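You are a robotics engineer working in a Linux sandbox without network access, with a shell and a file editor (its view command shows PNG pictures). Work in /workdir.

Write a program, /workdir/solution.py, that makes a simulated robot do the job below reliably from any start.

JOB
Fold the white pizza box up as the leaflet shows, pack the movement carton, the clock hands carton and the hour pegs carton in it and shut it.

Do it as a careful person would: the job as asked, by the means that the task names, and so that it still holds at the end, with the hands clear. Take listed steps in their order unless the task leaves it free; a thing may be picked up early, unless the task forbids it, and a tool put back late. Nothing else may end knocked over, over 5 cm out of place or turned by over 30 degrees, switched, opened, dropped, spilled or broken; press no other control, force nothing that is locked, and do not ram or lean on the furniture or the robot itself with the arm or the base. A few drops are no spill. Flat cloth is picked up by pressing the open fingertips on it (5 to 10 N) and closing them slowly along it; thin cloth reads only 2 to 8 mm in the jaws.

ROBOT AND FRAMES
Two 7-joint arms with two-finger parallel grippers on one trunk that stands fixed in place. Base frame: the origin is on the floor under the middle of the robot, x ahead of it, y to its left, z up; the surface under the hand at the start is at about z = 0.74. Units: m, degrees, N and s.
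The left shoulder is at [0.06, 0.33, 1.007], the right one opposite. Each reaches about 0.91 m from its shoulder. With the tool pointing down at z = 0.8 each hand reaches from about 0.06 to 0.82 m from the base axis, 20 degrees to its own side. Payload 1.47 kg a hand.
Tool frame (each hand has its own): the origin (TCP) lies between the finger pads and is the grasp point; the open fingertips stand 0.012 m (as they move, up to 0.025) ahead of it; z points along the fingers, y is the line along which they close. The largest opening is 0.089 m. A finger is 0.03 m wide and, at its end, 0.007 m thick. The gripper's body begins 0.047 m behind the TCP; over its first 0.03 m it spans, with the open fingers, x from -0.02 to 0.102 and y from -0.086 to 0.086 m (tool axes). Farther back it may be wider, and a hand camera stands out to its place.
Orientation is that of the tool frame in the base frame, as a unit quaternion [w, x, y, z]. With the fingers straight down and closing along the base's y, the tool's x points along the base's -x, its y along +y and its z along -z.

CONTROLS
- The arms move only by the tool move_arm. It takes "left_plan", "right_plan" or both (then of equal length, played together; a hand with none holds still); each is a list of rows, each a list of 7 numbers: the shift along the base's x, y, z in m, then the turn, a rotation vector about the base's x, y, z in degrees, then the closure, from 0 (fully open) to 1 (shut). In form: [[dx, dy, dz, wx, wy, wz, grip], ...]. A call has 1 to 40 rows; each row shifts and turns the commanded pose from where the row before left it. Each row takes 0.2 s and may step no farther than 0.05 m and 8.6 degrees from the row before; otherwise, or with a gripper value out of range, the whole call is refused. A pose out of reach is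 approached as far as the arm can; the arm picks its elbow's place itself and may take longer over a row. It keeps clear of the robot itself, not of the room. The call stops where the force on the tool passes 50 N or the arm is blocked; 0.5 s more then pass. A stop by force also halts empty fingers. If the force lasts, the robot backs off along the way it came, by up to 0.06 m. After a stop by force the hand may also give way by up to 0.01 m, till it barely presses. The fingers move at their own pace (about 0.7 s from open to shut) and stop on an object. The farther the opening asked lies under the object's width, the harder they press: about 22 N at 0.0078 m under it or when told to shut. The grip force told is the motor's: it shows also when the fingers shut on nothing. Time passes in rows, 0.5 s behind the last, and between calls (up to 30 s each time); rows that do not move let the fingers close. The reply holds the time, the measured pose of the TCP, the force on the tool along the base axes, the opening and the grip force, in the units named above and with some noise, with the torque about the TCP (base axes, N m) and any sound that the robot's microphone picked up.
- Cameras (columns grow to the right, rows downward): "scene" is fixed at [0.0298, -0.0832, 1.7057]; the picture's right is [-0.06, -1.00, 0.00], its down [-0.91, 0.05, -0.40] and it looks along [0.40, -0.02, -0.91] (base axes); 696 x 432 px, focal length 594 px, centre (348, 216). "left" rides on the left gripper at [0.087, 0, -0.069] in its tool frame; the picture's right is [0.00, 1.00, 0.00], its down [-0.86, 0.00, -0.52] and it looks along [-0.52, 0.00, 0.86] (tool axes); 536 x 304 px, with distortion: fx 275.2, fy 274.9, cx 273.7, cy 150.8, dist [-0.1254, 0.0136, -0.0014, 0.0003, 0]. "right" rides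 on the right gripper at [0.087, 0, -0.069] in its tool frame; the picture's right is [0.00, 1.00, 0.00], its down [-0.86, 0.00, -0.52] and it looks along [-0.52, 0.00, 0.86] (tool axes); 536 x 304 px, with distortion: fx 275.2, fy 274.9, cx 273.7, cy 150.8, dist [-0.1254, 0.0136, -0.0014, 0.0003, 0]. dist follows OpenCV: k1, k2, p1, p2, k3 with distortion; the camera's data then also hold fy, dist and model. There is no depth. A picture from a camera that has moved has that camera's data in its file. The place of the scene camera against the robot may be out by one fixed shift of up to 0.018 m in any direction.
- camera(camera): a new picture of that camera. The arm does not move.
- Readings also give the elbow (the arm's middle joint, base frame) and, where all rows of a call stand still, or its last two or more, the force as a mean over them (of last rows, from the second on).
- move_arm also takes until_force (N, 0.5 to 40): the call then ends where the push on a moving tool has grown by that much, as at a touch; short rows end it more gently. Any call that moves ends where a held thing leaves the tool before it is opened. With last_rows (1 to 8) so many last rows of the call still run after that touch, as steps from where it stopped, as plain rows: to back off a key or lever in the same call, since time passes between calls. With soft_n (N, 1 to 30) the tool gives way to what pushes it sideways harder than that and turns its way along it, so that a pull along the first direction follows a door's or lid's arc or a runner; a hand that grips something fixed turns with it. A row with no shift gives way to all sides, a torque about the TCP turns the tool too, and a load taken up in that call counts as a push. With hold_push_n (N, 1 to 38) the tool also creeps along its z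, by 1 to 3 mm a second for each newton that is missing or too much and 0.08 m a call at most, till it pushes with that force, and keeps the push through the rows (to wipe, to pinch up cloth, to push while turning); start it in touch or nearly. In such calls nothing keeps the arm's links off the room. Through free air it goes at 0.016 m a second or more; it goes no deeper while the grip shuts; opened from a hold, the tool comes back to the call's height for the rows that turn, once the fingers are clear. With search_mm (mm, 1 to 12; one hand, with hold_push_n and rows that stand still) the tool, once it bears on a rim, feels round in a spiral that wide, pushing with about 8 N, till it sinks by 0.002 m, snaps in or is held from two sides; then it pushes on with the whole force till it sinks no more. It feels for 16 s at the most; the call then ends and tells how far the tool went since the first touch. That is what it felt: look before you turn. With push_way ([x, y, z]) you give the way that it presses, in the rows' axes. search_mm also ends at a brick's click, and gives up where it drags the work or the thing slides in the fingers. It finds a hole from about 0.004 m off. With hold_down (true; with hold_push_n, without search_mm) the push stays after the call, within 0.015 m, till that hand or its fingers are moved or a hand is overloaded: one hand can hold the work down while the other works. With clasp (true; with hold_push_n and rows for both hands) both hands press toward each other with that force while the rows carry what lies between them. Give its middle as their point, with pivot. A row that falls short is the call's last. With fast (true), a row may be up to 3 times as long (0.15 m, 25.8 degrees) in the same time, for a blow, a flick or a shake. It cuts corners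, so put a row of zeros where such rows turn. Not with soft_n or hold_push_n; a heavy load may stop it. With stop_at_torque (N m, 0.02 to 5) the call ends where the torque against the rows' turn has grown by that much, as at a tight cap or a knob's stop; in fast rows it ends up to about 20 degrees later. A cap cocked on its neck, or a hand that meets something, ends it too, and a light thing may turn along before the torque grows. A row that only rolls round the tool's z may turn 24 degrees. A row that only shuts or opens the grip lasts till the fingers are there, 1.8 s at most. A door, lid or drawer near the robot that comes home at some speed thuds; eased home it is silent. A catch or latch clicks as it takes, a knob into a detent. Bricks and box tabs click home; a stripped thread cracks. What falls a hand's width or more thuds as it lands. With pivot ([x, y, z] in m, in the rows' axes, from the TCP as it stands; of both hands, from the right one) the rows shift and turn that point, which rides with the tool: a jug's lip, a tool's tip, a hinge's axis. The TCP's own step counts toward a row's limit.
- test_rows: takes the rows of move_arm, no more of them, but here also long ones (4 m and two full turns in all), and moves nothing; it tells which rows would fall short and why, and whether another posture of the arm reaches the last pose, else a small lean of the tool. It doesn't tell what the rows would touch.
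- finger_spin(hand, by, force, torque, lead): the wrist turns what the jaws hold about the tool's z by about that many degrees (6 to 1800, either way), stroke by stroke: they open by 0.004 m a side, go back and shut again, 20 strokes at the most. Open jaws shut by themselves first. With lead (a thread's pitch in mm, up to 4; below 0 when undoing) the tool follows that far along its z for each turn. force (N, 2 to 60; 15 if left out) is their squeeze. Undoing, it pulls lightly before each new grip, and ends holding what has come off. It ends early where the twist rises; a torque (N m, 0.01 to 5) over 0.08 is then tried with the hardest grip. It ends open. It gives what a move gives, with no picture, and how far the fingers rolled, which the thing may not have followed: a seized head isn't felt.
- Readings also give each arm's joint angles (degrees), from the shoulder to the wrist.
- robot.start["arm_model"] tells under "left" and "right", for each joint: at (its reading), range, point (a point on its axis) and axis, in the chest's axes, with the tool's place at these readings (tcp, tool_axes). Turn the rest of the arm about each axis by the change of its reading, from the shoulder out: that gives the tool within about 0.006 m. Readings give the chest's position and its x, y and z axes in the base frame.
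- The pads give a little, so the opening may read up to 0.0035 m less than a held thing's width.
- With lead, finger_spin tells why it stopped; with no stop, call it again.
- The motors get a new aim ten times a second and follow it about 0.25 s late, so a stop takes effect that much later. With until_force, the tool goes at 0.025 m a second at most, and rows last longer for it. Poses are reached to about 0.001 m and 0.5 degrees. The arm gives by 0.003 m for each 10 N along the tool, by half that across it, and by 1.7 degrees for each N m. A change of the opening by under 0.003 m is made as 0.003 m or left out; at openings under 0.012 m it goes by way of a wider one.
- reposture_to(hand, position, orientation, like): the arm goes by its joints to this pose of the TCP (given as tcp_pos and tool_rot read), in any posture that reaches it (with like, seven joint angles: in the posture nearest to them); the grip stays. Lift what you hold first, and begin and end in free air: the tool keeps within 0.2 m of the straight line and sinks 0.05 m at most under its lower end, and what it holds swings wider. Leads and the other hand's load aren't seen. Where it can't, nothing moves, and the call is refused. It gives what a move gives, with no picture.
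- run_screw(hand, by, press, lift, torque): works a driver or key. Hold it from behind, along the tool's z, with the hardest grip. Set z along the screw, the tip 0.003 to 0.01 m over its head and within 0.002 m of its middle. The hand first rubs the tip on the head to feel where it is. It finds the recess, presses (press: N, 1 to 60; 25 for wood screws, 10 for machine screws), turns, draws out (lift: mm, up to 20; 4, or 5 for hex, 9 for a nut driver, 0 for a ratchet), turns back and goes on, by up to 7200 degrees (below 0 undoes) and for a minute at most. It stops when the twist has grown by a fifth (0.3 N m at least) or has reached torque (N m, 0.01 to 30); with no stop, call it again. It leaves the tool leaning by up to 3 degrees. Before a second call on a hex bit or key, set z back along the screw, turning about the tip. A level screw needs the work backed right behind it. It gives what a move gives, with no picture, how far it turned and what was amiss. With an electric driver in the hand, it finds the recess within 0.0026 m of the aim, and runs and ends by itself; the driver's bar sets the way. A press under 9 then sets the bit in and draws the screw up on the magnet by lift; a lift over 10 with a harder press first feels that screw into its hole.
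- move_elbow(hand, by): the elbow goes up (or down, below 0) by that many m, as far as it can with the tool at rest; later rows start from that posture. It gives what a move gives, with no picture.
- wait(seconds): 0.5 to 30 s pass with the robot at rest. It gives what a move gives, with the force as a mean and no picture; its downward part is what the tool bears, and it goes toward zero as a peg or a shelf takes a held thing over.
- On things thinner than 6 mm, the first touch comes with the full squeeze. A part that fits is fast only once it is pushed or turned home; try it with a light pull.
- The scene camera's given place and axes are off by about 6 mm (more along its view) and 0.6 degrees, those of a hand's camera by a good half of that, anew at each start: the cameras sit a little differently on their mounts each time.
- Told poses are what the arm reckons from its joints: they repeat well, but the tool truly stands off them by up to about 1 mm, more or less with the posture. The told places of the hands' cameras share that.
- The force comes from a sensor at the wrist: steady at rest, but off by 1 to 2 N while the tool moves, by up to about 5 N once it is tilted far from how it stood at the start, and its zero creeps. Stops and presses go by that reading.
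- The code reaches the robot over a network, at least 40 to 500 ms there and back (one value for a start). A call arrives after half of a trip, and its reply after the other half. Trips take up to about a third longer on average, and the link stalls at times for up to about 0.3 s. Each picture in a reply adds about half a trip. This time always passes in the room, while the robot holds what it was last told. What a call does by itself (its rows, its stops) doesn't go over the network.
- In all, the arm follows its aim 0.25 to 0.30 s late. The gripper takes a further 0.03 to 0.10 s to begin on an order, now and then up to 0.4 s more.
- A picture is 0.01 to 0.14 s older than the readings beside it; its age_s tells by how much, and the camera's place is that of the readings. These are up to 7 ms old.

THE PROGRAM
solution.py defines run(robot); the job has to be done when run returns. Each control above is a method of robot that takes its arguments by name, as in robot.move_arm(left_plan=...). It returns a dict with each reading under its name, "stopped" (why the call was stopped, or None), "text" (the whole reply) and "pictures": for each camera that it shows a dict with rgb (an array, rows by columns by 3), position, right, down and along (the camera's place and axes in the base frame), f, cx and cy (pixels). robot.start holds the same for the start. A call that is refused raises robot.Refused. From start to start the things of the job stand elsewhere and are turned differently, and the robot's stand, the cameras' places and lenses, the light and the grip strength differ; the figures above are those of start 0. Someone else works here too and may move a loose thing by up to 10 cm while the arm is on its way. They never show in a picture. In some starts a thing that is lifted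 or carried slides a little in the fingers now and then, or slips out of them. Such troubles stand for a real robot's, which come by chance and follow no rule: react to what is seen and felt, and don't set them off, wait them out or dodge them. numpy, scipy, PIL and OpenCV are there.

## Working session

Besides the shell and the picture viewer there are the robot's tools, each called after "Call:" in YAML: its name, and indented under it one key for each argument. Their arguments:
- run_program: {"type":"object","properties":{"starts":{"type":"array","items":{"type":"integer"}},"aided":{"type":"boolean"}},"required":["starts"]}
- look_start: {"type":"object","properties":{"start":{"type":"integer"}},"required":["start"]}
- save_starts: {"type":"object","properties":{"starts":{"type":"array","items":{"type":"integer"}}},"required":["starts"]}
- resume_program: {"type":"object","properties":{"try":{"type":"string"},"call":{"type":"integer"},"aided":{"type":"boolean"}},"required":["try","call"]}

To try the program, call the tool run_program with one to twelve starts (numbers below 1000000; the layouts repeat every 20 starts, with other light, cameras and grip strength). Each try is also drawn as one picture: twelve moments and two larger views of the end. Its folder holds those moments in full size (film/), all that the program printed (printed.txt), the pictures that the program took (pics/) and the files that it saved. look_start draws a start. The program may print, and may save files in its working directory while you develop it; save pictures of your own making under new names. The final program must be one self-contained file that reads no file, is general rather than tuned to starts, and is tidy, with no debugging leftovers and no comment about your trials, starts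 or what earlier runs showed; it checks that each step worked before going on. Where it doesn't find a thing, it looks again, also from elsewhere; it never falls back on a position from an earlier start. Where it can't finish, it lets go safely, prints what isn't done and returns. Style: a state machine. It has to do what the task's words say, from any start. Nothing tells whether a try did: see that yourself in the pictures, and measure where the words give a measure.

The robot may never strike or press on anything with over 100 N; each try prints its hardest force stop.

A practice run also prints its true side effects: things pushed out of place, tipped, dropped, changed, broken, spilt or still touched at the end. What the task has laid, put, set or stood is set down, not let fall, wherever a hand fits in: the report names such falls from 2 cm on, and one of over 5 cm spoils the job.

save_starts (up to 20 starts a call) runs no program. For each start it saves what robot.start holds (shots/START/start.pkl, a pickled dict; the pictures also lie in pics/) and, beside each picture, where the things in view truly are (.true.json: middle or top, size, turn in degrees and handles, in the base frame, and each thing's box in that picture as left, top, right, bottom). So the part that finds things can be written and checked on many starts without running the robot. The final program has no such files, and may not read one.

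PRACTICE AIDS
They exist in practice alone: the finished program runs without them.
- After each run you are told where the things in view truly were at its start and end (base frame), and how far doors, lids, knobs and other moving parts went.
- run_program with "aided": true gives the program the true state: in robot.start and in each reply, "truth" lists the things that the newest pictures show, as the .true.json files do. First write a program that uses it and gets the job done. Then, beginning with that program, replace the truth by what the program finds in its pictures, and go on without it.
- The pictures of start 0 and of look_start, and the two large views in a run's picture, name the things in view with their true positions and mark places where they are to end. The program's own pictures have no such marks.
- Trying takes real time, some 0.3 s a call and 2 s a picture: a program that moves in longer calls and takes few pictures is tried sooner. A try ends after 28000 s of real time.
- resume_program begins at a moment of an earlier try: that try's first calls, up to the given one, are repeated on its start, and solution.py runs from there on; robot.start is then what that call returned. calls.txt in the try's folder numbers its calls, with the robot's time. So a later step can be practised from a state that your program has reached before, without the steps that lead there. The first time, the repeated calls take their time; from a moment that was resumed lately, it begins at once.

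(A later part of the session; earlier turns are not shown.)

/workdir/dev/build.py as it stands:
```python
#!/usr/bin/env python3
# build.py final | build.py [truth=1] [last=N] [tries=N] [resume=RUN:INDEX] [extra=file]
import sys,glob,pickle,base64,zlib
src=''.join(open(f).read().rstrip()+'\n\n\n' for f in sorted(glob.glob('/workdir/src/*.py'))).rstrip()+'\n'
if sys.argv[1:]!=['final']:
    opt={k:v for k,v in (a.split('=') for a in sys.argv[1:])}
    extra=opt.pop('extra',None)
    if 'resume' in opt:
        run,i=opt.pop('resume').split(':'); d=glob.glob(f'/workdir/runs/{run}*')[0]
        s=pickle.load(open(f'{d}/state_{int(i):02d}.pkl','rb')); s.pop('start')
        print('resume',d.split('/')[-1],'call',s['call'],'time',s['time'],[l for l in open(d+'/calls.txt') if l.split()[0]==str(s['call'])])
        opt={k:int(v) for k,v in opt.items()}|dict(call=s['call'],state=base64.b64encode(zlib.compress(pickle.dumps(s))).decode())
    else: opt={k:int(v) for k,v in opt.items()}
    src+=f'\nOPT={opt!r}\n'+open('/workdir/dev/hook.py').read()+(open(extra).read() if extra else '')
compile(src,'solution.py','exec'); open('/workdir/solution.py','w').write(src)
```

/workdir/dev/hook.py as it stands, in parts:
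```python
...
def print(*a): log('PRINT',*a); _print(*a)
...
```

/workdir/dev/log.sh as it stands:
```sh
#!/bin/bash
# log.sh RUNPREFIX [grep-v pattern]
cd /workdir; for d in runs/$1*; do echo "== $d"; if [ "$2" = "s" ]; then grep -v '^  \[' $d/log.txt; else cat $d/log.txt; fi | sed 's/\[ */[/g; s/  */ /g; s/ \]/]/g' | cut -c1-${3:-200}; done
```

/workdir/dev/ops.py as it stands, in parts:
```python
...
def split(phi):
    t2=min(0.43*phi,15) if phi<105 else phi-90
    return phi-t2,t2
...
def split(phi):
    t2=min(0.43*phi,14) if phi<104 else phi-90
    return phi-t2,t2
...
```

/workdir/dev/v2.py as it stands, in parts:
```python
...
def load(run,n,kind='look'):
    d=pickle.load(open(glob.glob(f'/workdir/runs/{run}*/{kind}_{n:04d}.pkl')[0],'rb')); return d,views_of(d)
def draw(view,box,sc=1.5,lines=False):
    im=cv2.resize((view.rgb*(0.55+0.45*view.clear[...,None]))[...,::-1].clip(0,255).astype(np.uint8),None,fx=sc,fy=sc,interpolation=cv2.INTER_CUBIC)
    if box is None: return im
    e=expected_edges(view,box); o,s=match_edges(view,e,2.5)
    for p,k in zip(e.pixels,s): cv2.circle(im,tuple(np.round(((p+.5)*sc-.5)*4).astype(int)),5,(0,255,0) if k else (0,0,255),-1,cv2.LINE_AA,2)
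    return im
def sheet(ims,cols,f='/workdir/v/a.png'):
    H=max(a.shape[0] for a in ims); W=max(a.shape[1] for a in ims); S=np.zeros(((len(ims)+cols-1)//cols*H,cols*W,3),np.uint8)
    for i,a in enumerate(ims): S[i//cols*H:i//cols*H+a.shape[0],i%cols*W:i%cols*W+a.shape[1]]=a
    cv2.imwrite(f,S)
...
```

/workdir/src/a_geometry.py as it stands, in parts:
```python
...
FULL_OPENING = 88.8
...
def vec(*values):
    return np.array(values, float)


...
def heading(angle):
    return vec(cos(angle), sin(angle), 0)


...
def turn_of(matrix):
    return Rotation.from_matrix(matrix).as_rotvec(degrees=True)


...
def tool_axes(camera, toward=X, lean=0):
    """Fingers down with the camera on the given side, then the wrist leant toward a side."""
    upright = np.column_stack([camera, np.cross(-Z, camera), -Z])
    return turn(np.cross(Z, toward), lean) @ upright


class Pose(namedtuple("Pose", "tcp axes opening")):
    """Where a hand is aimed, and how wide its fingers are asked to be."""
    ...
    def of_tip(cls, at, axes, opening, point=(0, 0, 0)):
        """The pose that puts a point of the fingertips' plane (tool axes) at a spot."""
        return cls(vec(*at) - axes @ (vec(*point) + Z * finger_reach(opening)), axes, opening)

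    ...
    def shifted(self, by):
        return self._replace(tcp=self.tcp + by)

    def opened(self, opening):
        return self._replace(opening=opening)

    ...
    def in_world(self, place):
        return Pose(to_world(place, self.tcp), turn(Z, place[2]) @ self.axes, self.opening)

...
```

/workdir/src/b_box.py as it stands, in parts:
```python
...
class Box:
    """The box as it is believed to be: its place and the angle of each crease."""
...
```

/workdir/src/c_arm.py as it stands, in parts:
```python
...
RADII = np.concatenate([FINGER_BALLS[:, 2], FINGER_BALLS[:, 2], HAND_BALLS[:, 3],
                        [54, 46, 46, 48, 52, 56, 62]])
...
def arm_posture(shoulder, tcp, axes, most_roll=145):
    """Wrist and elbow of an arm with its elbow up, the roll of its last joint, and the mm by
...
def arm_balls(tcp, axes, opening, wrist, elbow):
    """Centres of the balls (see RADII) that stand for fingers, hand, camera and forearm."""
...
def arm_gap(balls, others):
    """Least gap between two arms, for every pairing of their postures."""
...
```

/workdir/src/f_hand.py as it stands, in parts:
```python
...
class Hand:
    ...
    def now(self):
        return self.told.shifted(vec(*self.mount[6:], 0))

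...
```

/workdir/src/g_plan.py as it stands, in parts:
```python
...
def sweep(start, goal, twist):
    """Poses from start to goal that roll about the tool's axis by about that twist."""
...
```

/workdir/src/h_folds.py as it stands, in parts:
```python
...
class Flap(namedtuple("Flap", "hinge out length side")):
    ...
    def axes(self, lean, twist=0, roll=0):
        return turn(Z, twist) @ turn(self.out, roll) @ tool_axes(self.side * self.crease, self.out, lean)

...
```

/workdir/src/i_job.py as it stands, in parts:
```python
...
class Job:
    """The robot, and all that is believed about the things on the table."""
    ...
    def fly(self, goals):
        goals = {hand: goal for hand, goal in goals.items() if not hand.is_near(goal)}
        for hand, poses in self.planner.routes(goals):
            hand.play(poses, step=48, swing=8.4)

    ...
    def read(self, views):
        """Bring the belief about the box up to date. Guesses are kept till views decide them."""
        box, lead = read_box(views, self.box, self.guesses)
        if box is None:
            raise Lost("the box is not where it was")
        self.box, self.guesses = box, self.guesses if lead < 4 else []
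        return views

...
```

```bash
cd /workdir; dev/log.sh 069_start0 s; dev/log.sh 069_start7 | head -90
```

```text
== runs/069_start0
STATE 0 find the things try 1 call 0 t 0 02:23:28
 SEEN [(87, 125), (162, 187), (44, 82), (140, 179), (19, 53), (71, 110), (99, 138), (104, 120), (48, 82), (76, 77)]
 CARTON 20 clock hands carton [475.9 163.3 100.6] floor 12.0 misfit 0.48 true [475. 163. 20.] 100.0 0
 CARTON 20 hour pegs carton [401.7 150.5 100.9] floor 12.0 misfit 0.44 true [401. 150. 21.] 100.0 0
 CARTON 20 movement carton [557.8 178.4 98.8] floor 12.0 misfit 0.59 true [559. 179. 23.] 100.0 0
 SURVEY [423.5 -134.2 6.6] err 0.6 2.0 0.09 edge 198.0 leaflet [584. -208. 4.5] [-2.4 -2.7 -1.7 -0.3 0.2 0.2 0.4 -0.3] [-3.3 -0.7 -1.1 0.1 -0.3 -0. -0.4 0.3]
FAILED find the things
STATE 0 find the things try 2 call 20 t 38 02:24:12
 SEEN [(89, 125), (164, 189), (44, 82), (139, 178), (19, 53), (72, 110), (93, 133), (104, 118), (47, 82), (75, 77)]
 CARTON 40 clock hands carton [476.3 163.1 100.3] floor 12.0 misfit 0.62 true [475. 163. 20.] 100.0 0
 CARTON 40 hour pegs carton [402.2 150.1 100.3] floor 12.0 misfit 0.43 true [401. 150. 21.] 100.0 0
 CARTON 40 movement carton [557.4 178.4 98.7] floor 12.0 misfit 0.61 true [559. 179. 23.] 100.0 0
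 SURVEY [423.4 -134.1 6.6] err 0.6 2.2 0.11 edge 198.0 leaflet [584. -208. 4.5] [-2.7 -2.9 -1.7 -0.2 0.1 0.2 0.3 -0.4] [-3.8 -0.7 -1.1 0. -0.4 0. -0.2 0.4]
FAILED find the things
PRINT Not done: find the things, raise the near side, raise the far side, turn in the near front ear, turn in the far front ear, turn in the near back ear, turn in the far back ear
== runs/069_start7
STATE 0 find the things try 1 call 0 t 0 02:23:28
 SEEN [(121, 122), (177, 177), (83, 84), (170, 174), (55, 56), (120, 123), (139, 150), (116, 120), (73, 81), (78, 78)]
 CARTON 20 clock hands carton [441.8 192.3 72.3] floor 12.0 misfit 0.45 true [444. 192. 20.] 72.0 0
 CARTON 20 hour pegs carton [370.3 217.4 71.3] floor 12.0 misfit 0.39 true [372. 215. 21.] 72.0 0
 CARTON 20 movement carton [522.6 165.9 161.9] floor 12.0 misfit 0.61 true [524. 165. 23.] 72.0 0
 SURVEY [446.7 -134.8 8.8] err -1.3 2.2 0.13 edge 246.0 leaflet [668. -192. 7.5] [1. 1.2 -0.8 0.2 -0.2 -0.2 0.4 -0.7] [1.1 -1.1 3.8 0.1 -0.2 -0. -0.4 0.7]
STATE 1 raise the near side try 1 call 20 t 42 02:24:15
 PLAN margin 24 box [446.7 -134.8 8.8] work right cam-90 lean0@-180 [-69. 0. 23.] hold left cam-60 lean24@30 [40. 0. 5.] 0.2s
 LOOK 24 seen 0.86 moved [0.1 -1.4 -0.3] err -1.4 1.1 -0.19 
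 [25] 59 come_down_on l[63.3 13.6 64.5] F[-0.7 0.5 -0.2] w0
 [26] 62 lower_to l[45.1 2.5 17.8] F[-0.3 0.5 -0.2] w0
 [27] 64 touch_down l[42.2 1.5 4.7] F[-0.3 0.5 0.4] w0 STOP touch
 [28] 66 hold l[42.1 1.3 3.3] F[1. -0.1 23.6] w0
 LOOK 29 seen 0.88 moved [1.9 -0.5 0.4] err 0.3 0.7 0.11 
 [30] 68 get_under r[-111.8 3.4 64.2] F[0.3 -0.4 -0.1] w80
 [31] 71 lower_to r[-112.4 3.5 7.] F[-0. -0.3 -0.1] w80
 [32] 72 touch_down r[-111.8 3.5 2.2] F[0.3 -0.3 0.1] w80 STOP touch
 [33] 74 get_under r[-106.8 3.1 1.4] F[-8.7 0.2 4.8] w82
 [34] 76 get_under r[-106.6 3.2 2.8] F[-9.4 -0.1 3.] w82
 [35] 78 get_under r[-105.8 -2.3 2.6] F[-8.8 -0.6 4.] w82
 [36] 79 get_under r[-106.9 -2.4 3.8] F[-2.2 0.4 0.1] w80 STOP stopped in row 3 (right hand): the held thing left the tool; the commanded pose is now the measured one
 [37] 81 get_under r[-102.7 -2. 18.] F[-8.9 -0.3 -2.3] w81
 [38] 84 lift_flap r[-69.9 0.2 43.3] F[-4.2 -0.6 -1.8] w46
 [39] 86 lift_flap l[40.8 1.7 3.2] F[1.4 0.4 29.1] w0 r[-69.7 0.3 43.5] F[-3.9 -0.6 -1.7] w46
 [40] 87 lift_flap r[-82.5 0.5 90.] F[-0.3 0. -0.1] w45
 [41] 89 check r[-150.9 -0.3 125.4] F[0.1 0.2 0.2] w0
 LOOK 42 seen 0.96 lead 9 moved [-3.7 -0.9 -0.1] err -3.9 0.1 -0.21 ns 58/53 nfe 0/0 nbe 0/0
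 [43] 92 overbend r[-151.2 0.1 74.5] F[-0.4 -0.1 0.3] w0
 [44] 95 lower_to r[-151.3 -0.2 4.5] F[0.1 -0. 0.3] w0
 [45] 98 overbend r[-74.9 0.2 32.6] F[-3.6 -0.6 2.3] w0
 [46] 99 overbend r[-70.9 0.3 28.9] F[-3.1 0.8 5.7] w0
 [47] 101 overbend r[-67.5 0.1 25.2] F[-4.8 -0.2 10.5] w0
 [48] 102 overbend r[-67.6 0.2 25.4] F[-3.3 -0.5 6.9] w0
 [49] 106 overbend l[44.6 2.1 3.1] F[1.4 -0.1 29.] w0 r[-67.6 0.2 25.4] F[-3.8 -0.6 7.] w0
 [50] 108 overbend r[-68.6 0.1 82.9] F[0.5 -0.1 0.1] w0
 [51] 110 check r[-151.6 -0.3 124.3] F[0.5 -0.2 0.2] w0
 LOOK 52 seen 0.86 lead 23 moved [1.8 -0.2 0.1] err -2.1 -0.2 -0.11 ns 85/83 nfe -2/-5 nbe 0/-5
 [53] 112 overbend r[-151.8 -0.3 74.9] F[-0.2 0.2 0.2] w0
 [54] 116 lower_to r[-151.2 0.9 4.1] F[0.2 -0.1 0.3] w0
 [55] 119 overbend r[-75.5 -0.1 33.] F[-1.9 0.4 2.] w0
 [56] 120 overbend r[-71. -0.3 28.7] F[-2.2 -0.5 4.9] w0
 [57] 122 overbend r[-67.8 -0.2 25.1] F[-4.4 -1.6 10.6] w0
 [58] 123 overbend r[-65.5 -0.1 21.9] F[-5.4 -2.4 15.8] w0
 [59] 124 overbend r[-63.8 -0.2 18.7] F[-1.6 -2.1 13.] w0
 [60] 125 overbend r[-63.6 -0.1 18.3] F[-1.5 -0.6 7.2] w0
 [61] 130 overbend l[42.9 2.7 3.2] F[1.3 0.1 29.2] w0 r[-63.6 -0.1 18.3] F[-1.6 -0.6 7.3] w0
 [62] 132 overbend r[-65.7 -0.6 75.6] F[0.3 -0.2 -0.3] w0
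 [63] 134 check r[-150.5 -0.5 125.1] F[0.4 0. 0.] w0
 LOOK 64 seen 0.90 lead 20 moved [0.1 0.2 -0.] err -2.0 -0.1 -0.14 ns 93/92 nfe -18/-32 nbe -18/-32
 [65] 138 lift_off l[84.6 32.2 122.6] F[-0.5 0.5 -0.6] w0
STATE 2 raise the far side try 1 call 65 t 138 02:27:07
 PLAN margin 24 box [446.9 -137.6 8.8] work right cam90 lean0@-180 [69. 0. 23.] hold left cam-120 lean24@150 [-40. 0. 5.] 0.2s
 LOOK 70 seen 0.78 moved [0.3 3.4 0.4] err -1.6 2.8 0.25 nfe -18/-32 nbe -18/-32
 [71] 160 come_down_on l[-63.2 13.3 64.8] F[-0.1 0. 0.] w0
 [72] 162 lower_to l[-45.7 3. 18.6] F[-0.2 0.3 0.1] w0
 [73] 164 touch_down l[-44.1 2.7 13.6] F[0.1 0.5 0.2] w0 STOP touch
 [74] 165 touch_down l[-44. 2.2 13.6] F[-0. 0.6 0.2] w0 STOP touch
 [75] 166 touch_down l[-43.6 2.1 13.6] F[-0. 0.4 0.4] w0 STOP touch
 [76] 168 touch_down l[-43.7 1.9 13.5] F[-0.2 0.4 0.9] w0 STOP touch
PRINT raise the far side: the left hand met something on its way down
 [77] 170 back_off l[-43.9 2.7 125.] F[0.1 0.4 0.] w0
 [78] 171 back_off r[109.3 -7.8 125.] F[0.2 -0.1 -0.1] w80
FAILED raise the far side
STATE 2 raise the far side try 2 call 78 t 171 02:27:48
 PLAN margin 24 box [447.3 -134.3 9.1] work right cam90 lean0@-180 [69. 0. 23.] hold left cam-120 lean24@150 [-40. 0. 5.] 0.1s
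 LOOK 81 seen 0.75 moved [1.6 -2.8 -0.1] err -1.2 2.6 0.39 nfe -18/-32 nbe -18/-32
 [82] 178 come_down_on l[-64. 12.9 65.2] F[-0.3 0.6 -0.1] w0
 [83] 181 lower_to l[-44.4 2.3 18.1] F[-0. 0.5 0.2] w0
 [84] 183 touch_down l[-43.2 1.7 14.1] F[-0.1 0.4 0.7] w0 STOP touch
 [85] 184 touch_down l[-43.4 1.8 14.] F[-0.1 0.6 0.5] w0 STOP touch
 [86] 185 touch_down l[-43.6 1.4 14.] F[-0.1 0.2 0.2] w0 STOP touch
 [87] 187 touch_down l[-43.3 1.3 14.] F[-0.4 0.3 1.1] w0 STOP touch
PRINT raise the far side: the left hand met something on its way down
 [88] 189 back_off l[-43.8 2.6 125.] F[-0.2 0.3 0.] w0
 [89] 190 back_off r[108.1 -4.6 124.7] F[0.1 -0.5 0.2] w80
FAILED raise the far side
PRINT Not done: raise the far side, turn in the near front ear, turn in the far front ear, turn in the near back ear, turn in the far back ear
```

```bash
cd /workdir; dev/log.sh 069_start2
```

```text
== runs/069_start2
STATE 0 find the things try 1 call 0 t 0 02:23:28
 SEEN [(83, 83), (163, 166), (83, 83), (199, 202), (48, 48), (132, 134), (137, 149), (103, 111), (78, 86), (79, 79)]
 CARTON 20 clock hands carton [459.6 84.5 9.5] floor 12.0 misfit 0.31 true [459. 85. 20.] 9.0 0
 CARTON 20 hour pegs carton [447. 157.9 9.6] floor 12.0 misfit 0.35 true [447. 159. 21.] 9.0 0
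 CARTON 20 movement carton [473.6 0.8 9.1] floor 12.0 misfit 0.31 true [473. 1. 23.] 9.0 0
 SURVEY [491.8 -260.4 1.9] err -0.1 1.0 0.03 edge 294.0 leaflet [688. -296. 0.] [0.7 0.1 -2.3 -0.1 0.1 -0. 0.2 0.4] [1.1 2.1 2.9 -0.3 -0.1 -0. -0.2 -0.4]
STATE 1 raise the near side try 1 call 20 t 47 02:24:20
 PLAN margin 24 box [491.8 -260.4 1.9] work right cam-90 lean0@-180 [-69. 0. 23.] hold left cam-0 lean24@90 [40. 35. 5.] 0.1s
 LOOK 24 seen 0.90 moved [0.3 -1. 0.1] err 0.2 0.0 0.10 
 [25] 68 come_down_on l[40.4 61.6 65.3] F[0.2 1. 0.4] w0
 [26] 71 lower_to l[40.3 40.5 17.2] F[0. 0.4 0.1] w0
 [27] 73 touch_down l[39.8 37.2 5.7] F[-0.3 0.3 1.] w0 STOP touch
 [28] 75 hold l[40.3 37.4 4.1] F[0.1 0.3 21.3] w0
 LOOK 29 seen 0.96 moved [0.4 -1.8 0.] err 0.4 -0.0 0.13 
 [30] 77 get_under r[-112.5 3.5 64.3] F[0. 0.4 0.] w80
 [31] 80 lower_to r[-111.3 3.6 8.2] F[0.2 0.2 0.4] w80
 [32] 82 touch_down r[-112.5 3.9 3.1] F[0.1 -0. -0.2] w80 STOP touch
 [33] 84 get_under r[-105.7 3.3 2.3] F[-7.5 1.1 2.1] w82
 [34] 86 get_under r[-105.4 3.4 3.7] F[-8.6 -1.4 2.6] w82
 [35] 88 get_under r[-104.6 -2. 3.6] F[-9.4 -1.2 2.8] w82
 [36] 90 get_under r[-105.4 -1.9 4.6] F[-1.5 -0.6 2.1] w80 STOP stopped in row 3 (right hand): the held thing left the tool; the commanded pose is now the measured one
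 [37] 92 get_under r[-101.7 -1.4 18.2] F[-9.4 0.1 -2.9] w82
 [38] 95 lift_flap r[-68.3 0.5 43.5] F[-4.4 0.3 -0.9] w45
 [39] 97 lift_flap l[40.4 39.1 4.1] F[0.4 1.2 29.] w0 r[-68.1 0.5 43.5] F[-4.2 0.5 -1.1] w45
 [40] 99 lift_flap r[-80.2 -0.2 89.8] F[0. 0. -0.2] w44
 [41] 101 check r[-150.1 0.5 125.1] F[0.4 -0.1 -0.2] w0
 LOOK 42 seen 0.98 lead 2 moved [-1.9 -0.8 0.3] err -2.8 -0.5 0.14 ns 57/54 nfe 0/0 nbe 0/0
 LOOK 44 seen 0.93 lead 31 moved [2.4 0.4 -0.3] err -0.4 -0.1 -0.19 ns 54/54 nfe 0/0 nbe 2/0
 [46] 113 overbend r[-152. 0. 74.5] F[0.1 -0.2 -0.5] w0
 [47] 117 lower_to r[-151.2 0.3 4.7] F[0. 0.1 -0.3] w0
 [48] 120 overbend r[-75.4 -0.1 33.2] F[-3.1 0.3 2.] w0
 [49] 122 overbend r[-71.2 -0. 29.4] F[-4.3 -0.7 6.4] w0
 [50] 123 overbend r[-67.9 0. 25.7] F[-6.3 -0.8 11.4] w0
 [51] 125 overbend r[-65. 0. 21.5] F[-5.7 -2. 15.5] w0
 [52] 126 overbend r[-64.7 0.1 20.7] F[-2.7 0.1 6.] w0
 [53] 131 overbend l[40.1 39.4 4.1] F[0.8 1.1 28.7] w0 r[-64.7 0.1 20.7] F[-2.6 0.1 6.2] w0
 [54] 133 overbend r[-66.5 -0.2 77.5] F[-0.1 0. -0.4] w0
 [55] 135 check r[-151.7 -0. 124.7] F[-0.4 -0.1 -0.2] w0
 LOOK 56 seen 0.88 lead 7 moved [-1.4 -0.7 0.4] err -1.9 -0.9 0.22 ns 91/90 nfe -18/-28 nbe -18/-28
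 [57] 139 lift_off l[39.4 97.9 121.7] F[0.1 0.5 0.1] w0
STATE 2 raise the far side try 1 call 57 t 139 02:26:57
 PLAN margin 22 box [491.5 -264.4 2.5] work right cam90 lean0@-180 [69. 0. 23.] hold left cam180 lean24@90 [-40. 35. 5.] 0.2s
 LOOK 62 seen 0.76 moved [-0.1 2.4 -0.1] err -1.2 0.1 0.17 nfe -18/-28 nbe -18/-28
 [63] 164 come_down_on l[-40. 61.8 64.7] F[0.1 0.5 0.3] w0
 [64] 167 lower_to l[-39.8 40.4 18.8] F[0. 0.6 0.6] w0
 [65] 170 touch_down l[-39.7 36.4 5.3] F[0.1 -0.6 1.1] w0 STOP touch
 [66] 172 hold l[-40.1 37.3 4.2] F[0.3 0.5 23.] w0
 LOOK 67 seen 0.85 moved [0.4 3. 0.3] err -1.1 3.7 0.39 nfe -18/-28 nbe -18/-28
 [68] 174 get_under r[111.6 -3.8 64.3] F[0.1 -0. -0.1] w80
 [69] 177 lower_to r[112.7 -3.1 7.3] F[-0.3 0.1 -0.1] w80
 [70] 179 touch_down r[112.2 -3.4 2.8] F[-0.4 0.4 0.2] w80 STOP touch
 [71] 182 get_under r[106.3 -2.8 1.9] F[9. -0.1 0.1] w82
 [72] 184 get_under r[106.2 -3.1 3.3] F[8. 1.3 1.7] w82
 [73] 185 get_under r[106.2 -1.6 3.4] F[2.3 0.1 -0.6] w80 STOP stopped in row 3 (right hand): the held thing left the tool; the commanded pose is now the measured one
 [74] 188 get_under r[94.6 -3.3 29.8] F[-0.1 -0.3 -0.1] w80
PRINT raise the far side: the edge slipped off the finger
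 [75] 190 back_off r[94.8 -4.4 124.9] F[-0.2 -0.3 -0.6] w80
 [76] 193 lift_off l[-43.2 90.9 122.9] F[0.2 0.3 0.] w0
FAILED raise the far side
STATE 2 raise the far side try 2 call 76 t 193 02:28:13
 PLAN margin 22 box [491.8 -259. 2.8] work right cam90 lean0@-180 [69. 0. 23.] hold left cam180 lean24@90 [-40. 35. 5.] 0.2s
 LOOK 79 seen 0.79 lead 8 moved [-0.8 -2.7 -0.5] err -1.5 -0.0 0.11 fs 6/5 ffe 1/0 fbe 0/0 nfe -18/-28 nbe -18/-28
 [80] 203 come_down_on l[-39.4 61.2 65.6] F[0.2 0.3 0.3] w0
 [81] 206 lower_to l[-39.5 41.3 17.8] F[-0.1 0.5 0.4] w0
 [82] 208 touch_down l[-40.1 36.2 5.4] F[0.1 0.5 0.8] w0 STOP touch
 [83] 210 hold l[-40.3 37.1 4.] F[0.3 0.8 22.9] w0
 LOOK 84 seen 0.85 moved [0.2 2. 0.3] err -1.3 3.7 0.42 nfe -18/-28 nbe -18/-28
 [85] 212 get_under r[112.1 -3.4 64.9] F[-0.3 0.1 -0.4] w80
 [86] 216 lower_to r[112.1 -3.8 7.2] F[-0.2 0.3 -0.2] w80
 [87] 218 touch_down r[111.7 -3. 3.1] F[-0.3 0.1 0.] w80 STOP touch
 [88] 220 get_under r[105.9 -3.5 2.] F[10.1 0.9 0.5] w82
 [89] 222 get_under r[104.7 -4.2 3.4] F[10.3 1.2 0.] w82
 [90] 224 get_under r[103.5 0.8 3.9] F[10.1 0.4 -0.2] w82
 [91] 227 get_under r[95. -1.7 28.9] F[8.5 -1.9 -0.5] w82
 [92] 230 lift_flap r[68.2 -0.5 44.] F[4. -0.3 0.3] w45
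 [93] 232 lift_flap l[-41.4 35.2 4.] F[-1.7 2.7 29.4] w0 r[68.4 -0.5 43.9] F[3. -0.9 2.2] w45
 [94] 234 lift_flap r[81.3 0.1 85.8] F[0. 0.4 -0.3] w44
 [95] 236 check r[151.2 -0.1 126.] F[-0.2 0.4 -0.3] w0
 LOOK 96 seen 0.82 lead 4 moved [1. 0.4 -0.8] err 1.2 4.3 0.07 fs 57/55 ffe 0/0 fbe 0/0 nfe -18/-28 nbe -18/-28
 LOOK 98 seen 0.86 lead 28 moved [-0.4 -4.1 0.2] err 0.8 0.1 0.23 fs 55/55 ffe -0/0 fbe 2/0 nfe -18/-28 nbe -18/-28
 [100] 249 overbend r[151.5 -0.5 76.] F[-0.2 0.2 0.3] w0
 [101] 253 lower_to r[151.1 -0.4 3.7] F[-0.3 -0.1 -0.2] w0
 [102] 256 overbend r[77.6 0.1 35.2] F[1.8 -0.2 2.7] w0
 [103] 258 overbend r[74.2 0.2 30.1] F[2.6 0. 3.6] w0
 [104] 259 overbend r[72.4 0.4 28.2] F[2.5 -0.1 8.1] w0
 [105] 261 overbend r[70. 0.4 25.5] F[2.9 0.5 11.2] w0
 [106] 262 overbend r[68.7 0.4 23.4] F[3.4 0.3 14.3] w0
 [107] 264 overbend r[67.3 0. 21.] F[0.9 0.9 17.3] w0
 [108] 265 overbend r[66.6 0.3 19.9] F[3.7 0.1 6.2] w0
 [109] 270 overbend l[-42.2 38.2 4.] F[-1.7 3. 30.4] w0 r[66.5 0.1 19.9] F[3.6 -0. 6.3] w0
 [110] 272 overbend r[62.5 0.1 74.5] F[-0.3 0. -0.2] w0
 [111] 274 check r[151.5 1.1 125.1] F[0. 0.6 -0.3] w0
 LOOK 112 seen 0.81 lead 8 moved [0.4 4.4 -0.] err 1.2 4.9 0.15 fs 91/90 ffe -18/-27 fbe -17/-27 nfe -18/-28 nbe -18/-28
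 [113] 278 lift_off l[-46. 91.1 122.2] F[0.2 0.4 0.2] w0
STATE 3 turn in the near front ear try 1 call 113 t 278 02:30:38
 PLAN margin 24 box [492.1 -259. 1.9] work left cam0 lean0@-180 [-65. 63. 8.] hold right cam-60 lean12@-150 [0. -50. 4.] 0.0s
 LOOK 117 seen 0.74 moved [-2.6 -4.6 -0.2] err -1.0 -1.2 0.03 ffe -18/-27 fbe -17/-27 nfe -18/-28 nbe -18/-28
 [118] 294 come_down_on r[-11.7 -56. 65.1] F[0. 0.2 -0.4] w0
 [119] 297 lower_to r[-3.1 -51.6 17.5] F[-0.3 0.3 -0.4] w0
 [120] 299 touch_down r[-0.3 -49.8 3.8] F[-0.5 -0.3 0.5] w0 STOP touch
 [121] 301 hold r[-0.3 -50. 3.] F[-1.2 0.2 17.9] w0
 LOOK 122 seen 0.76 moved [1.2 -8.1 0.] err -0.4 -9.5 0.03 ffe -18/-27 fbe -17/-27 nfe -18/-28 nbe -18/-28
 [124] 305 turn_ear_in l[-134.2 101.2 62.] F[0.5 -0.2 1.] w0
 [125] 308 lower_to l[-134. 101.6 7.6] F[0.5 -0. 0.3] w0
 [126] 312 turn_ear_in l[-59.2 72. 6.7] F[-0. 15.3 3.5] w0
 [127] 316 turn_ear_in l[-59.3 71.6 6.6] F[0.1 14.7 3.2] w0 r[-1. -48.9 2.9] F[-0.1 -9.4 16.9] w0
 [128] 318 turn_ear_in l[-69.4 112.7 75.] F[0.4 0.1 0.] w0
 [129] 320 fold_ear l[-82.8 125.4 125.] F[0.9 0.4 0.5] w0
 LOOK 130 seen 0.91 lead 13 moved [5. -19.9 6.5] err -0.2 0.9 0.10 ffe -18/-27 fbe -17/-27 nfe 55/54 nbe -18/-28
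 [131] 324 lift_off r[-34.8 -34.5 124.9] F[-0.2 0. -0.4] w0
FAILED turn in the near front ear
STATE 3 turn in the near front ear try 2 call 131 t 324 02:31:45
 PLAN margin 24 box [495.7 -291.7 8.3] work left cam0 lean0@-180 [-65. 63. 8.] hold right cam-60 lean12@-150 [0. -50. 4.] 0.0s
 LOOK 135 seen 0.80 moved [-0.8 -1.2 0.] err -0.6 -1.0 -0.08 ffe -18/-27 fbe -17/-27 nbe -18/-28
 [136] 331 come_down_on r[-11.3 -57.1 64.9] F[0.2 -0.1 -0.4] w0
 [137] 334 lower_to r[-2.5 -50.9 18.] F[-0.4 -0.1 -0.2] w0
 [138] 337 touch_down r[-1.2 -50. 3.9] F[-0.1 -0.3 1.] w0 STOP touch
 [139] 338 hold r[-0.9 -50. 3.1] F[-1.7 -0.5 18.7] w0
 LOOK 140 seen 0.93 moved [0.3 0.2 -0.] err -0.8 -0.8 0.07 ffe -18/-27 fbe -17/-27 nbe -18/-28
 [141] 341 turn_ear_in l[-133.8 101. 62.6] F[0.6 0.4 0.8] w0
 [142] 344 lower_to l[-133.7 102.2 7.3] F[0.5 0.2 0.2] w0
 [143] 348 turn_ear_in l[-63.2 66.6 8.8] F[1.1 1.5 1.8] w0 left hand out of reach, approached as far as the arm can=row 14 (row 14: the arm would meet the other arm; short by 0.008 m and 0.0 degrees)
PRINT turn in the near front ear: the left hand fell short in row 14 (row 14: the arm would meet the other arm; short by 0.008 m and 0.0 degrees)
 [144] 349 back_off l[-62.8 66.4 37.4] F[0.9 0.6 0.5] w0 left hand out of reach, approached as far as the arm can=row 3 (row 3: the arm would meet the other arm; short by 0.015 m and 0.0 degrees)
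PRINT backing off: the left hand fell short in row 3 (row 3: the arm would meet the other arm; short by 0.015 m and 0.0 degrees)
FAILED turn in the near front ear
PRINT Not done: turn in the near front ear, turn in the far front ear, turn in the near back ear, turn in the far back ear
```

```bash
cd /workdir; export OMP_NUM_THREADS=1 OPENBLAS_NUM_THREADS=1; cat > /tmp/s0.py <<'EOF'
exec(open('/workdir/dev/v2.py').read().split("if __name__")[0])
d,vs=load('069_start0',20,'survey')
b=Box((423.5,-134.2,6.6))
sheet([draw(v,b,1.1) for v in vs[:6]]+[draw(vs[6],b,1.1),draw(vs[8],b,1.1)]+[draw(v,Box(*d2['got']),1.1) for d2,v2 in [load('069_start2',122)] for v in v2],3)
# arm gap
place=vec(495.7,-291.7,8.3)
l=Pose.of_tip((-63.2,66.6,8.8),tool_axes(X),0).in_world(place)
r=Pose.of_tip((-0.9,-50,3.1),tool_axes(heading(-60),heading(-150),12),0).in_world(place)
def B(p,s):
    w,e,roll,sl=arm_posture(vec(60,330*s,267),*p[:2]); return arm_balls(*p,w,e)
for lp in (l,l.shifted(28.6*Z)):
    a,b=B(lp,1),B(r,-1); G=np.linalg.norm(a[:,None]-b,axis=-1)-RADII[:,None]-RADII
    for k in np.argsort(G.ravel())[:5]: print(np.unravel_index(k,G.shape),G.ravel()[k].round(1),a[k//len(RADII)],b[k%len(RADII)])
EOF
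python3 /tmp/s0.py; grep -n "other arm" -r runs/*/printed.txt runs/*/log.txt | cut -c1-220 | head -20
```

```text
(np.int64(8), np.int64(9)) 32.7 [ 427.6 -262.6  125.2] [ 504.5 -339.3  122.7]
(np.int64(8), np.int64(10)) 33.5 [ 427.6 -262.6  125.2] [ 476.  -361.8  159. ]
(np.int64(12), np.int64(15)) 37.1 [ 423.5 -234.9  268.2] [ 383.1 -367.6  257.2]
(np.int64(8), np.int64(8)) 40.6 [ 427.6 -262.6  125.2] [ 461.5 -373.3  111.1]
(np.int64(11), np.int64(15)) 46.1 [ 423.5 -234.9  218.2] [ 383.1 -367.6  257.2]
(np.int64(8), np.int64(10)) 28.5 [ 427.6 -262.6  153.8] [ 476.  -361.8  159. ]
(np.int64(8), np.int64(9)) 37.0 [ 427.6 -262.6  153.8] [ 504.5 -339.3  122.7]
(np.int64(11), np.int64(15)) 41.1 [ 423.5 -234.9  246.8] [ 383.1 -367.6  257.2]
(np.int64(12), np.int64(15)) 42.2 [ 423.5 -234.9  296.8] [ 383.1 -367.6  257.2]
(np.int64(8), np.int64(11)) 43.4 [ 427.6 -262.6  153.8] [ 467.9 -368.3  207.9]
runs/069_start2/printed.txt:2:turn in the near front ear: the left hand fell short in row 14 (row 14: the arm would meet the other arm; short by 0.008 m and 0.0 degrees)
runs/069_start2/printed.txt:3:backing off: the left hand fell short in row 3 (row 3: the arm would meet the other arm; short by 0.015 m and 0.0 degrees)
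runs/019_start0/log.txt:5:[4] 36.6  | l tip[-107.5   -0.3   20.1] err[ 9.8 -0.4  3.7] rot14.9 F[-0.1  0.1 -0.3] w35.6 left hand out of reach, approached as far as the arm can=row 1 (row 1: the arm would meet the other ar
runs/019_start0/log.txt:6:[5] 38.0 close | l tip[-105.8   -1.7   23. ] err[11.  -1.8  6.9] rot14.4 F[0.9 0.3 4.9] w7.6 left hand out of reach, approached as far as the arm can=row 1 (row 1: the arm would meet the other a
runs/019_start0/log.txt:16:[14] 48.4  | l tip[-112.6   -2.8   32.3] err[ 4.3 -2.6 15.4] rot14.3 F[-0.2  0.3 -0.5] w36.1 left hand out of reach, approached as far as the arm can=row 1 (row 1: the arm would meet the other 
runs/019_start0/log.txt:17:[15] 49.2 close | l tip[-111.9   -3.1   33.5] err[ 4.8 -3.  16.9] rot14.1 F[0.5 0.9 2.3] w3.9 left hand out of reach, approached as far as the arm can=row 1 (row 1: the arm would meet the other
runs/019_start0/log.txt:29:[25] 65.1  | l tip[-115.5   -3.1   37.8] err[ 0.1 -2.7 19.9] rot12.6 F[ 0.1  0.4 -0.2] w36.1 left hand out of reach, approached as far as the arm can=row 1 (row 1: the arm would meet the other 
runs/019_start0/log.txt:30:[26] 66.0 close | l tip[-115.4   -3.1   37.4] err[ 0.1 -2.7 19.8] rot12.6 F[-0.1  0.2 -0.3] w3.6 left hand out of reach, approached as far as the arm can=row 1 (row 1: the arm would meet the ot
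runs/019_start0/log.txt:39:[32] 86.9 back | l tip[-114.1   -3.6   39.1] err[ 3.4 -3.2 22.5] rot15.8 F[ 0.3  0.2 -0.6] w3.1 left hand out of reach, approached as far as the arm can=row 8 (row 8: the arm would meet the oth
runs/019_start0/log.txt:46:[38] 92.5  | l tip[-124.8   -4.7   39.3] err[-9.  -4.2 21.5] rot13.0 F[ 0.   0.  -0.4] w36.1 left hand out of reach, approached as far as the arm can=row 1 (row 1: the arm would meet the other 
runs/019_start0/log.txt:47:[39] 93.8 close | l tip[-124.7   -4.6   39. ] err[-9.  -4.1 21.4] rot13.0 F[-0.  -0.1 -0.3] w2.8 left hand out of reach, approached as far as the arm can=row 1 (row 1: the arm would meet the ot
runs/019_start0/log.txt:57:[48] 103.6  | l tip[-93.8  -0.7  23.1] err[22.6 -0.2  6.3] rot13.1 F[0.4 1.1 1.9] w35.3 left hand out of reach, approached as far as the arm can=row 1 (row 1: the arm would meet the other arm; 
runs/019_start0/log.txt:58:[49] 105.0 close | l tip[-93.8  -0.5  22.7] err[22.5  0.   5.8] rot12.6 F[-0.1  0.2 -0.4] w0.0 left hand out of reach, approached as far as the arm can=row 1 (row 1: the arm would meet the othe
runs/019_start0/log.txt:70:[59] 121.0  | l tip[-98.9  -1.4  24.1] err[18.1 -1.   7.6] rot14.3 F[0.4 0.2 1.8] w35.3 left hand out of reach, approached as far as the arm can=row 3 (row 3: the arm would meet the other arm; 
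runs/019_start0/log.txt:71:[60] 122.5 close | l tip[-99.   -0.6  23.4] err[18.1 -0.3  6.9] rot14.5 F[ 0.1  0.4 -0.1] w0.0 left hand out of reach, approached as far as the arm can=row 1 (row 1: the arm would meet the othe
runs/019_start0/log.txt:81:[69] 135.4  | l tip[-101.    -0.8   23.6] err[16.5 -0.6  7.4] rot15.9 F[0.4 0.4 2. ] w34.7 left hand out of reach, approached as far as the arm can=row 5 (row 5: the arm would meet the other ar
runs/019_start0/log.txt:82:[70] 136.3 close | l tip[-101.4   -0.6   23. ] err[16.2 -0.3  6.7] rot15.9 F[-0.1  0.1  0. ] w0.0 left hand out of reach, approached as far as the arm can=row 1 (row 1: the arm would meet the o
runs/019_start0/log.txt:94:[80] 153.3  | l tip[-102.4   -0.6   23. ] err[15.6 -0.5  7. ] rot17.0 F[1.  0.2 1.4] w34.7 left hand out of reach, approached as far as the arm can=row 5 (row 5: the arm would meet the other ar
runs/019_start0/log.txt:95:[81] 154.8 close | l tip[-102.9   -0.4   22.6] err[15.2 -0.3  6.5] rot17.1 F[0.  0.2 0. ] w0.0 left hand out of reach, approached as far as the arm can=row 1 (row 1: the arm would meet the othe
runs/021_start0/log.txt:12:      !! left hand out of reach, approached as far as the arm can=row 11 (row 11: the arm would meet the other arm; short by 0.003 m and 0.0 degrees)
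```

View /workdir/v/a.png

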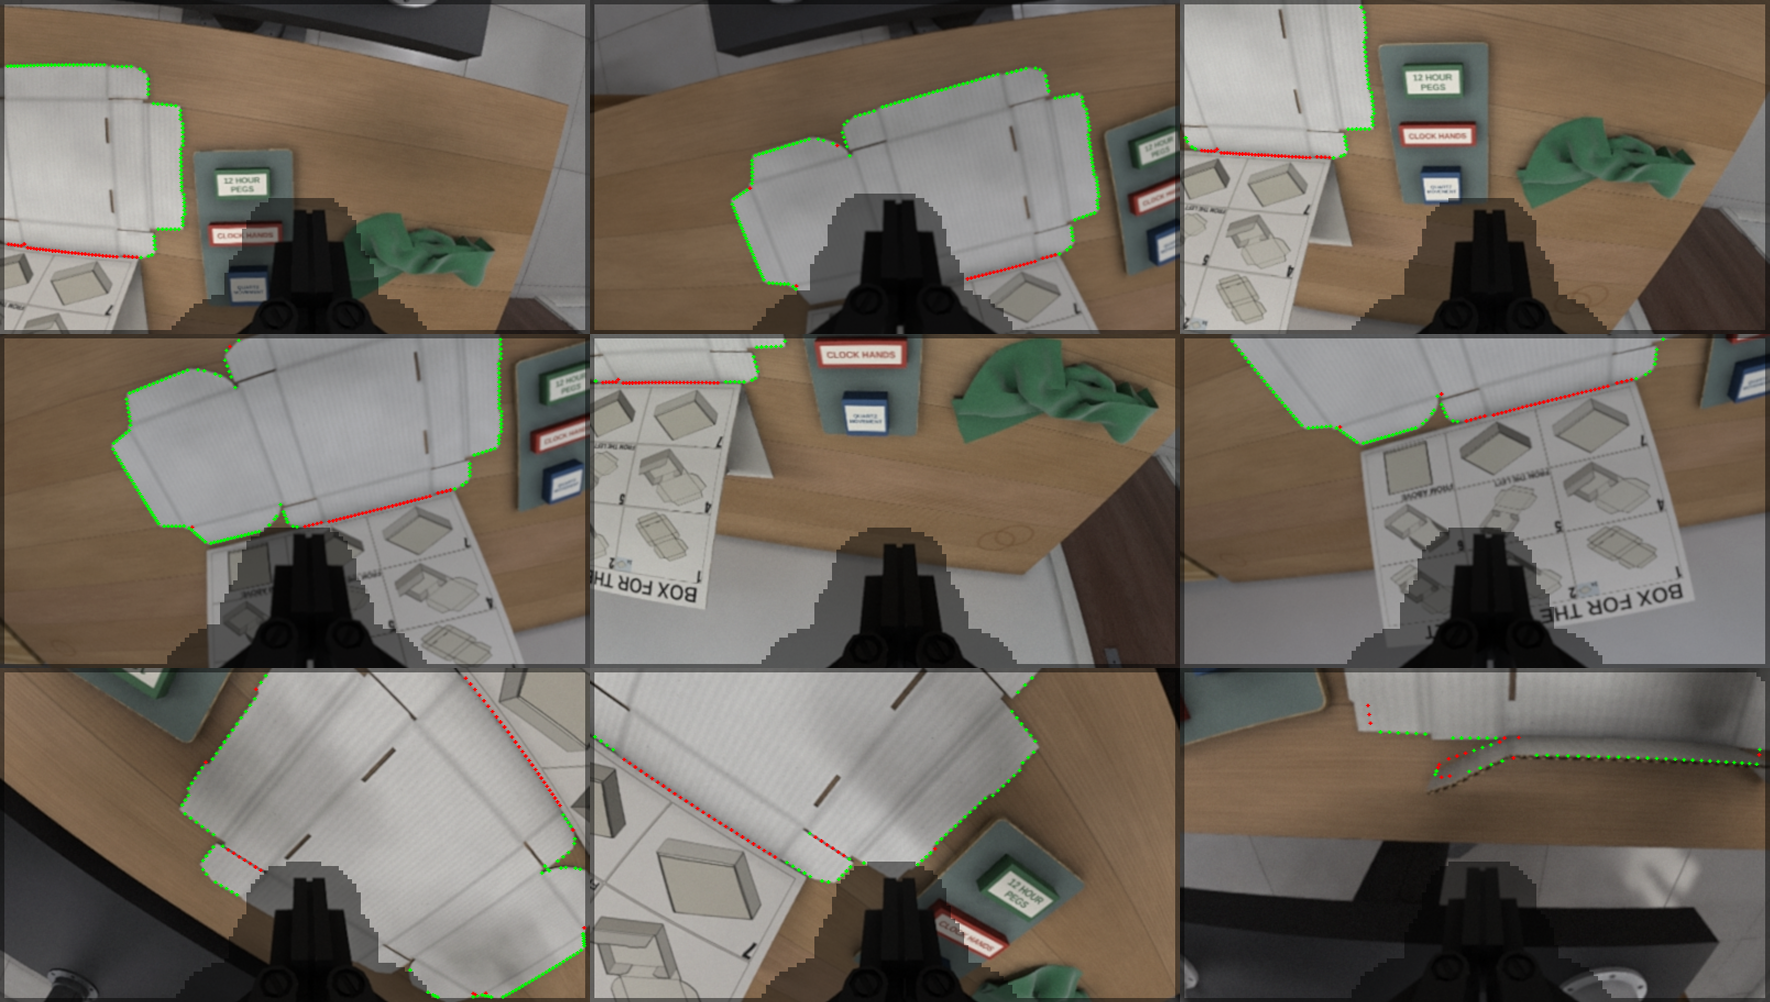

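View /workdir/runs/069_start2/film.png

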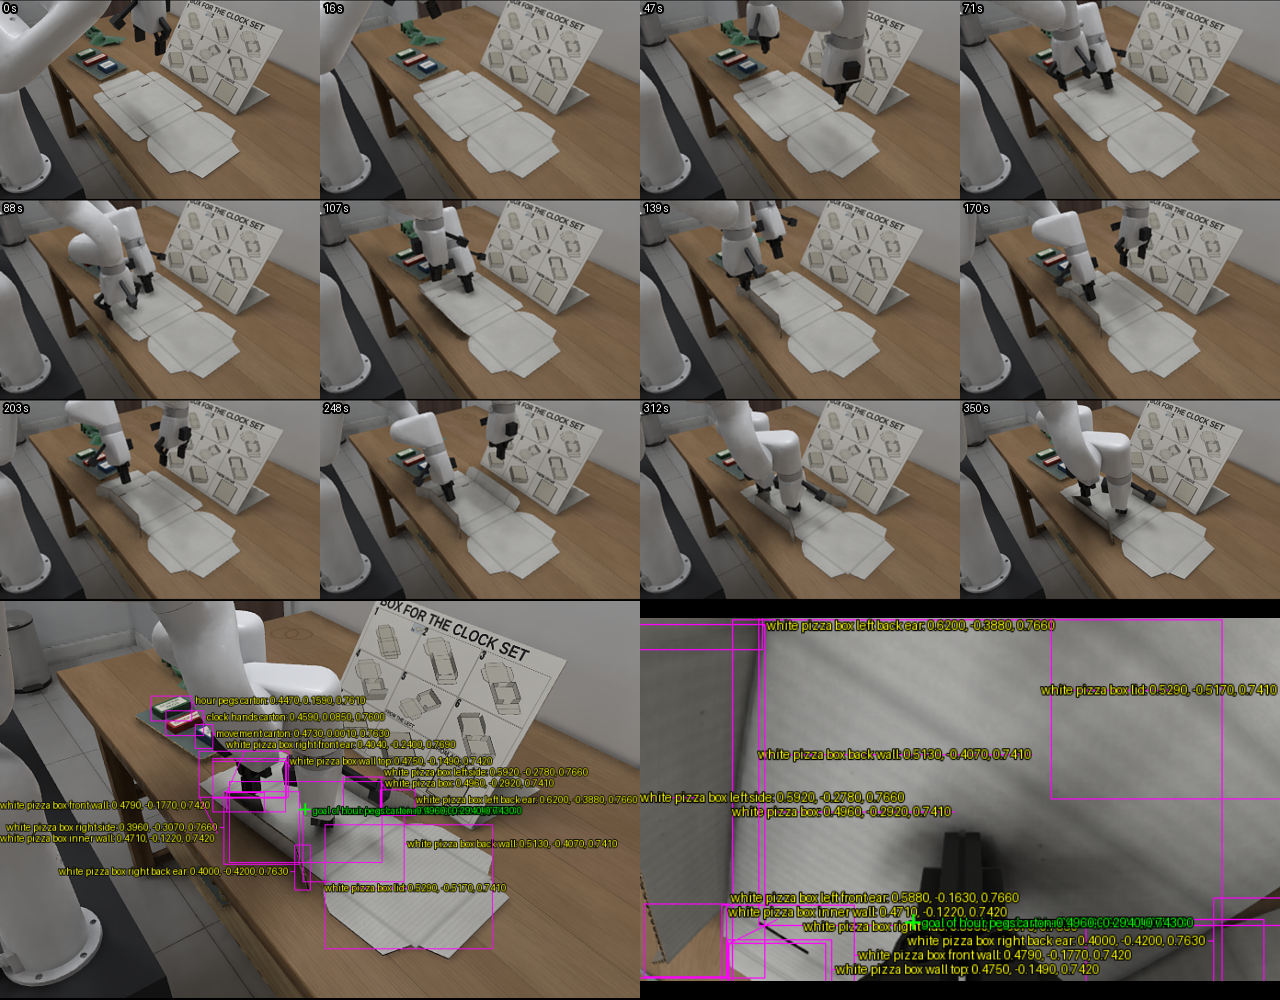

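```bash
cd /workdir; cat > dev/x_gap.py <<'EOF'

def run(robot):
    job=Job(robot); L,R=job.hands; rng=np.random.default_rng(1); out=[]
    job.fly({hand: Pose.of_tip((400,230*hand.side,200),tool_axes(heading(0)),0) for hand in job.hands})
    def rnd(hand,tip):
        while True:
            p=Pose.of_tip(tip,tool_axes(heading(rng.uniform(0,360)),heading(rng.uniform(0,360)),rng.choice([0,0,12,24,35])),rng.choice([0,0,80]))
            if arm_posture(hand.shoulder,*p[:2])[3]>10: return p
            tip=tip+rng.normal(0,3,3)*(1,1,0)
    def rows(hand,poses):
        last=hand.now; r=[]
        for p in poses:
            r.append([*map(float,[*(p.tcp-last.tcp)/1000,*turn_of(p.axes@last.axes.T),1-p.opening/FULL_OPENING])]); last=p
        return r
    def go(hand,p):
        s=sweep(hand.now,p,hand.roll()-arm_posture(hand.shoulder,*p[:2])[2]); return [s[len(s)//4],s[len(s)//2],s[3*len(s)//4],p]
    B=lambda h,p: arm_balls(*p,*arm_posture(h.shoulder,*p[:2])[:2])
    t0=time.time()
    while len(out)<260:
        c=vec(rng.uniform(380,520),rng.uniform(-250,-50),10); w=heading(90+rng.uniform(-80,80))
        r=rnd(R,c); l=rnd(L,c+w*150+Z*rng.choice([0,30,110]))
        ds=np.arange(200,-150,-2); g=np.array([arm_gap(B(L,l.shifted(w*d)),B(R,r))[0,0] for d in ds])
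        if g[0]<85 or g.min()>-10: continue
        d0,d1=ds[np.argmax(g<80)],ds[np.argmax(g<-10)]
        path=[l.shifted(w*d) for d in np.linspace(d0,d1,34)]
        if min(arm_posture(L.shoulder,*p[:2])[3] for p in path)<5: continue
        lp=[L.now.opened(0)]*3+go(L,path[0])+path[1:]; rp=go(R,r)[1:]; rp+=[r]*(len(lp)-len(rp))
        try: rep=robot.test_rows(left_plan=rows(L,lp),right_plan=rows(R,rp))
        except robot.Refused as e: print('refused',e); break
        if len(out)<3: print(rep['text'][:700])
        out.append(([tuple(p) for p in lp],tuple(r),rep['text']))
    pickle.dump(out,open('gaps.pkl','wb')); print(time.time()-t0)
EOF
python3 dev/build.py extra=dev/x_gap.py
```

```text
(no output)
```

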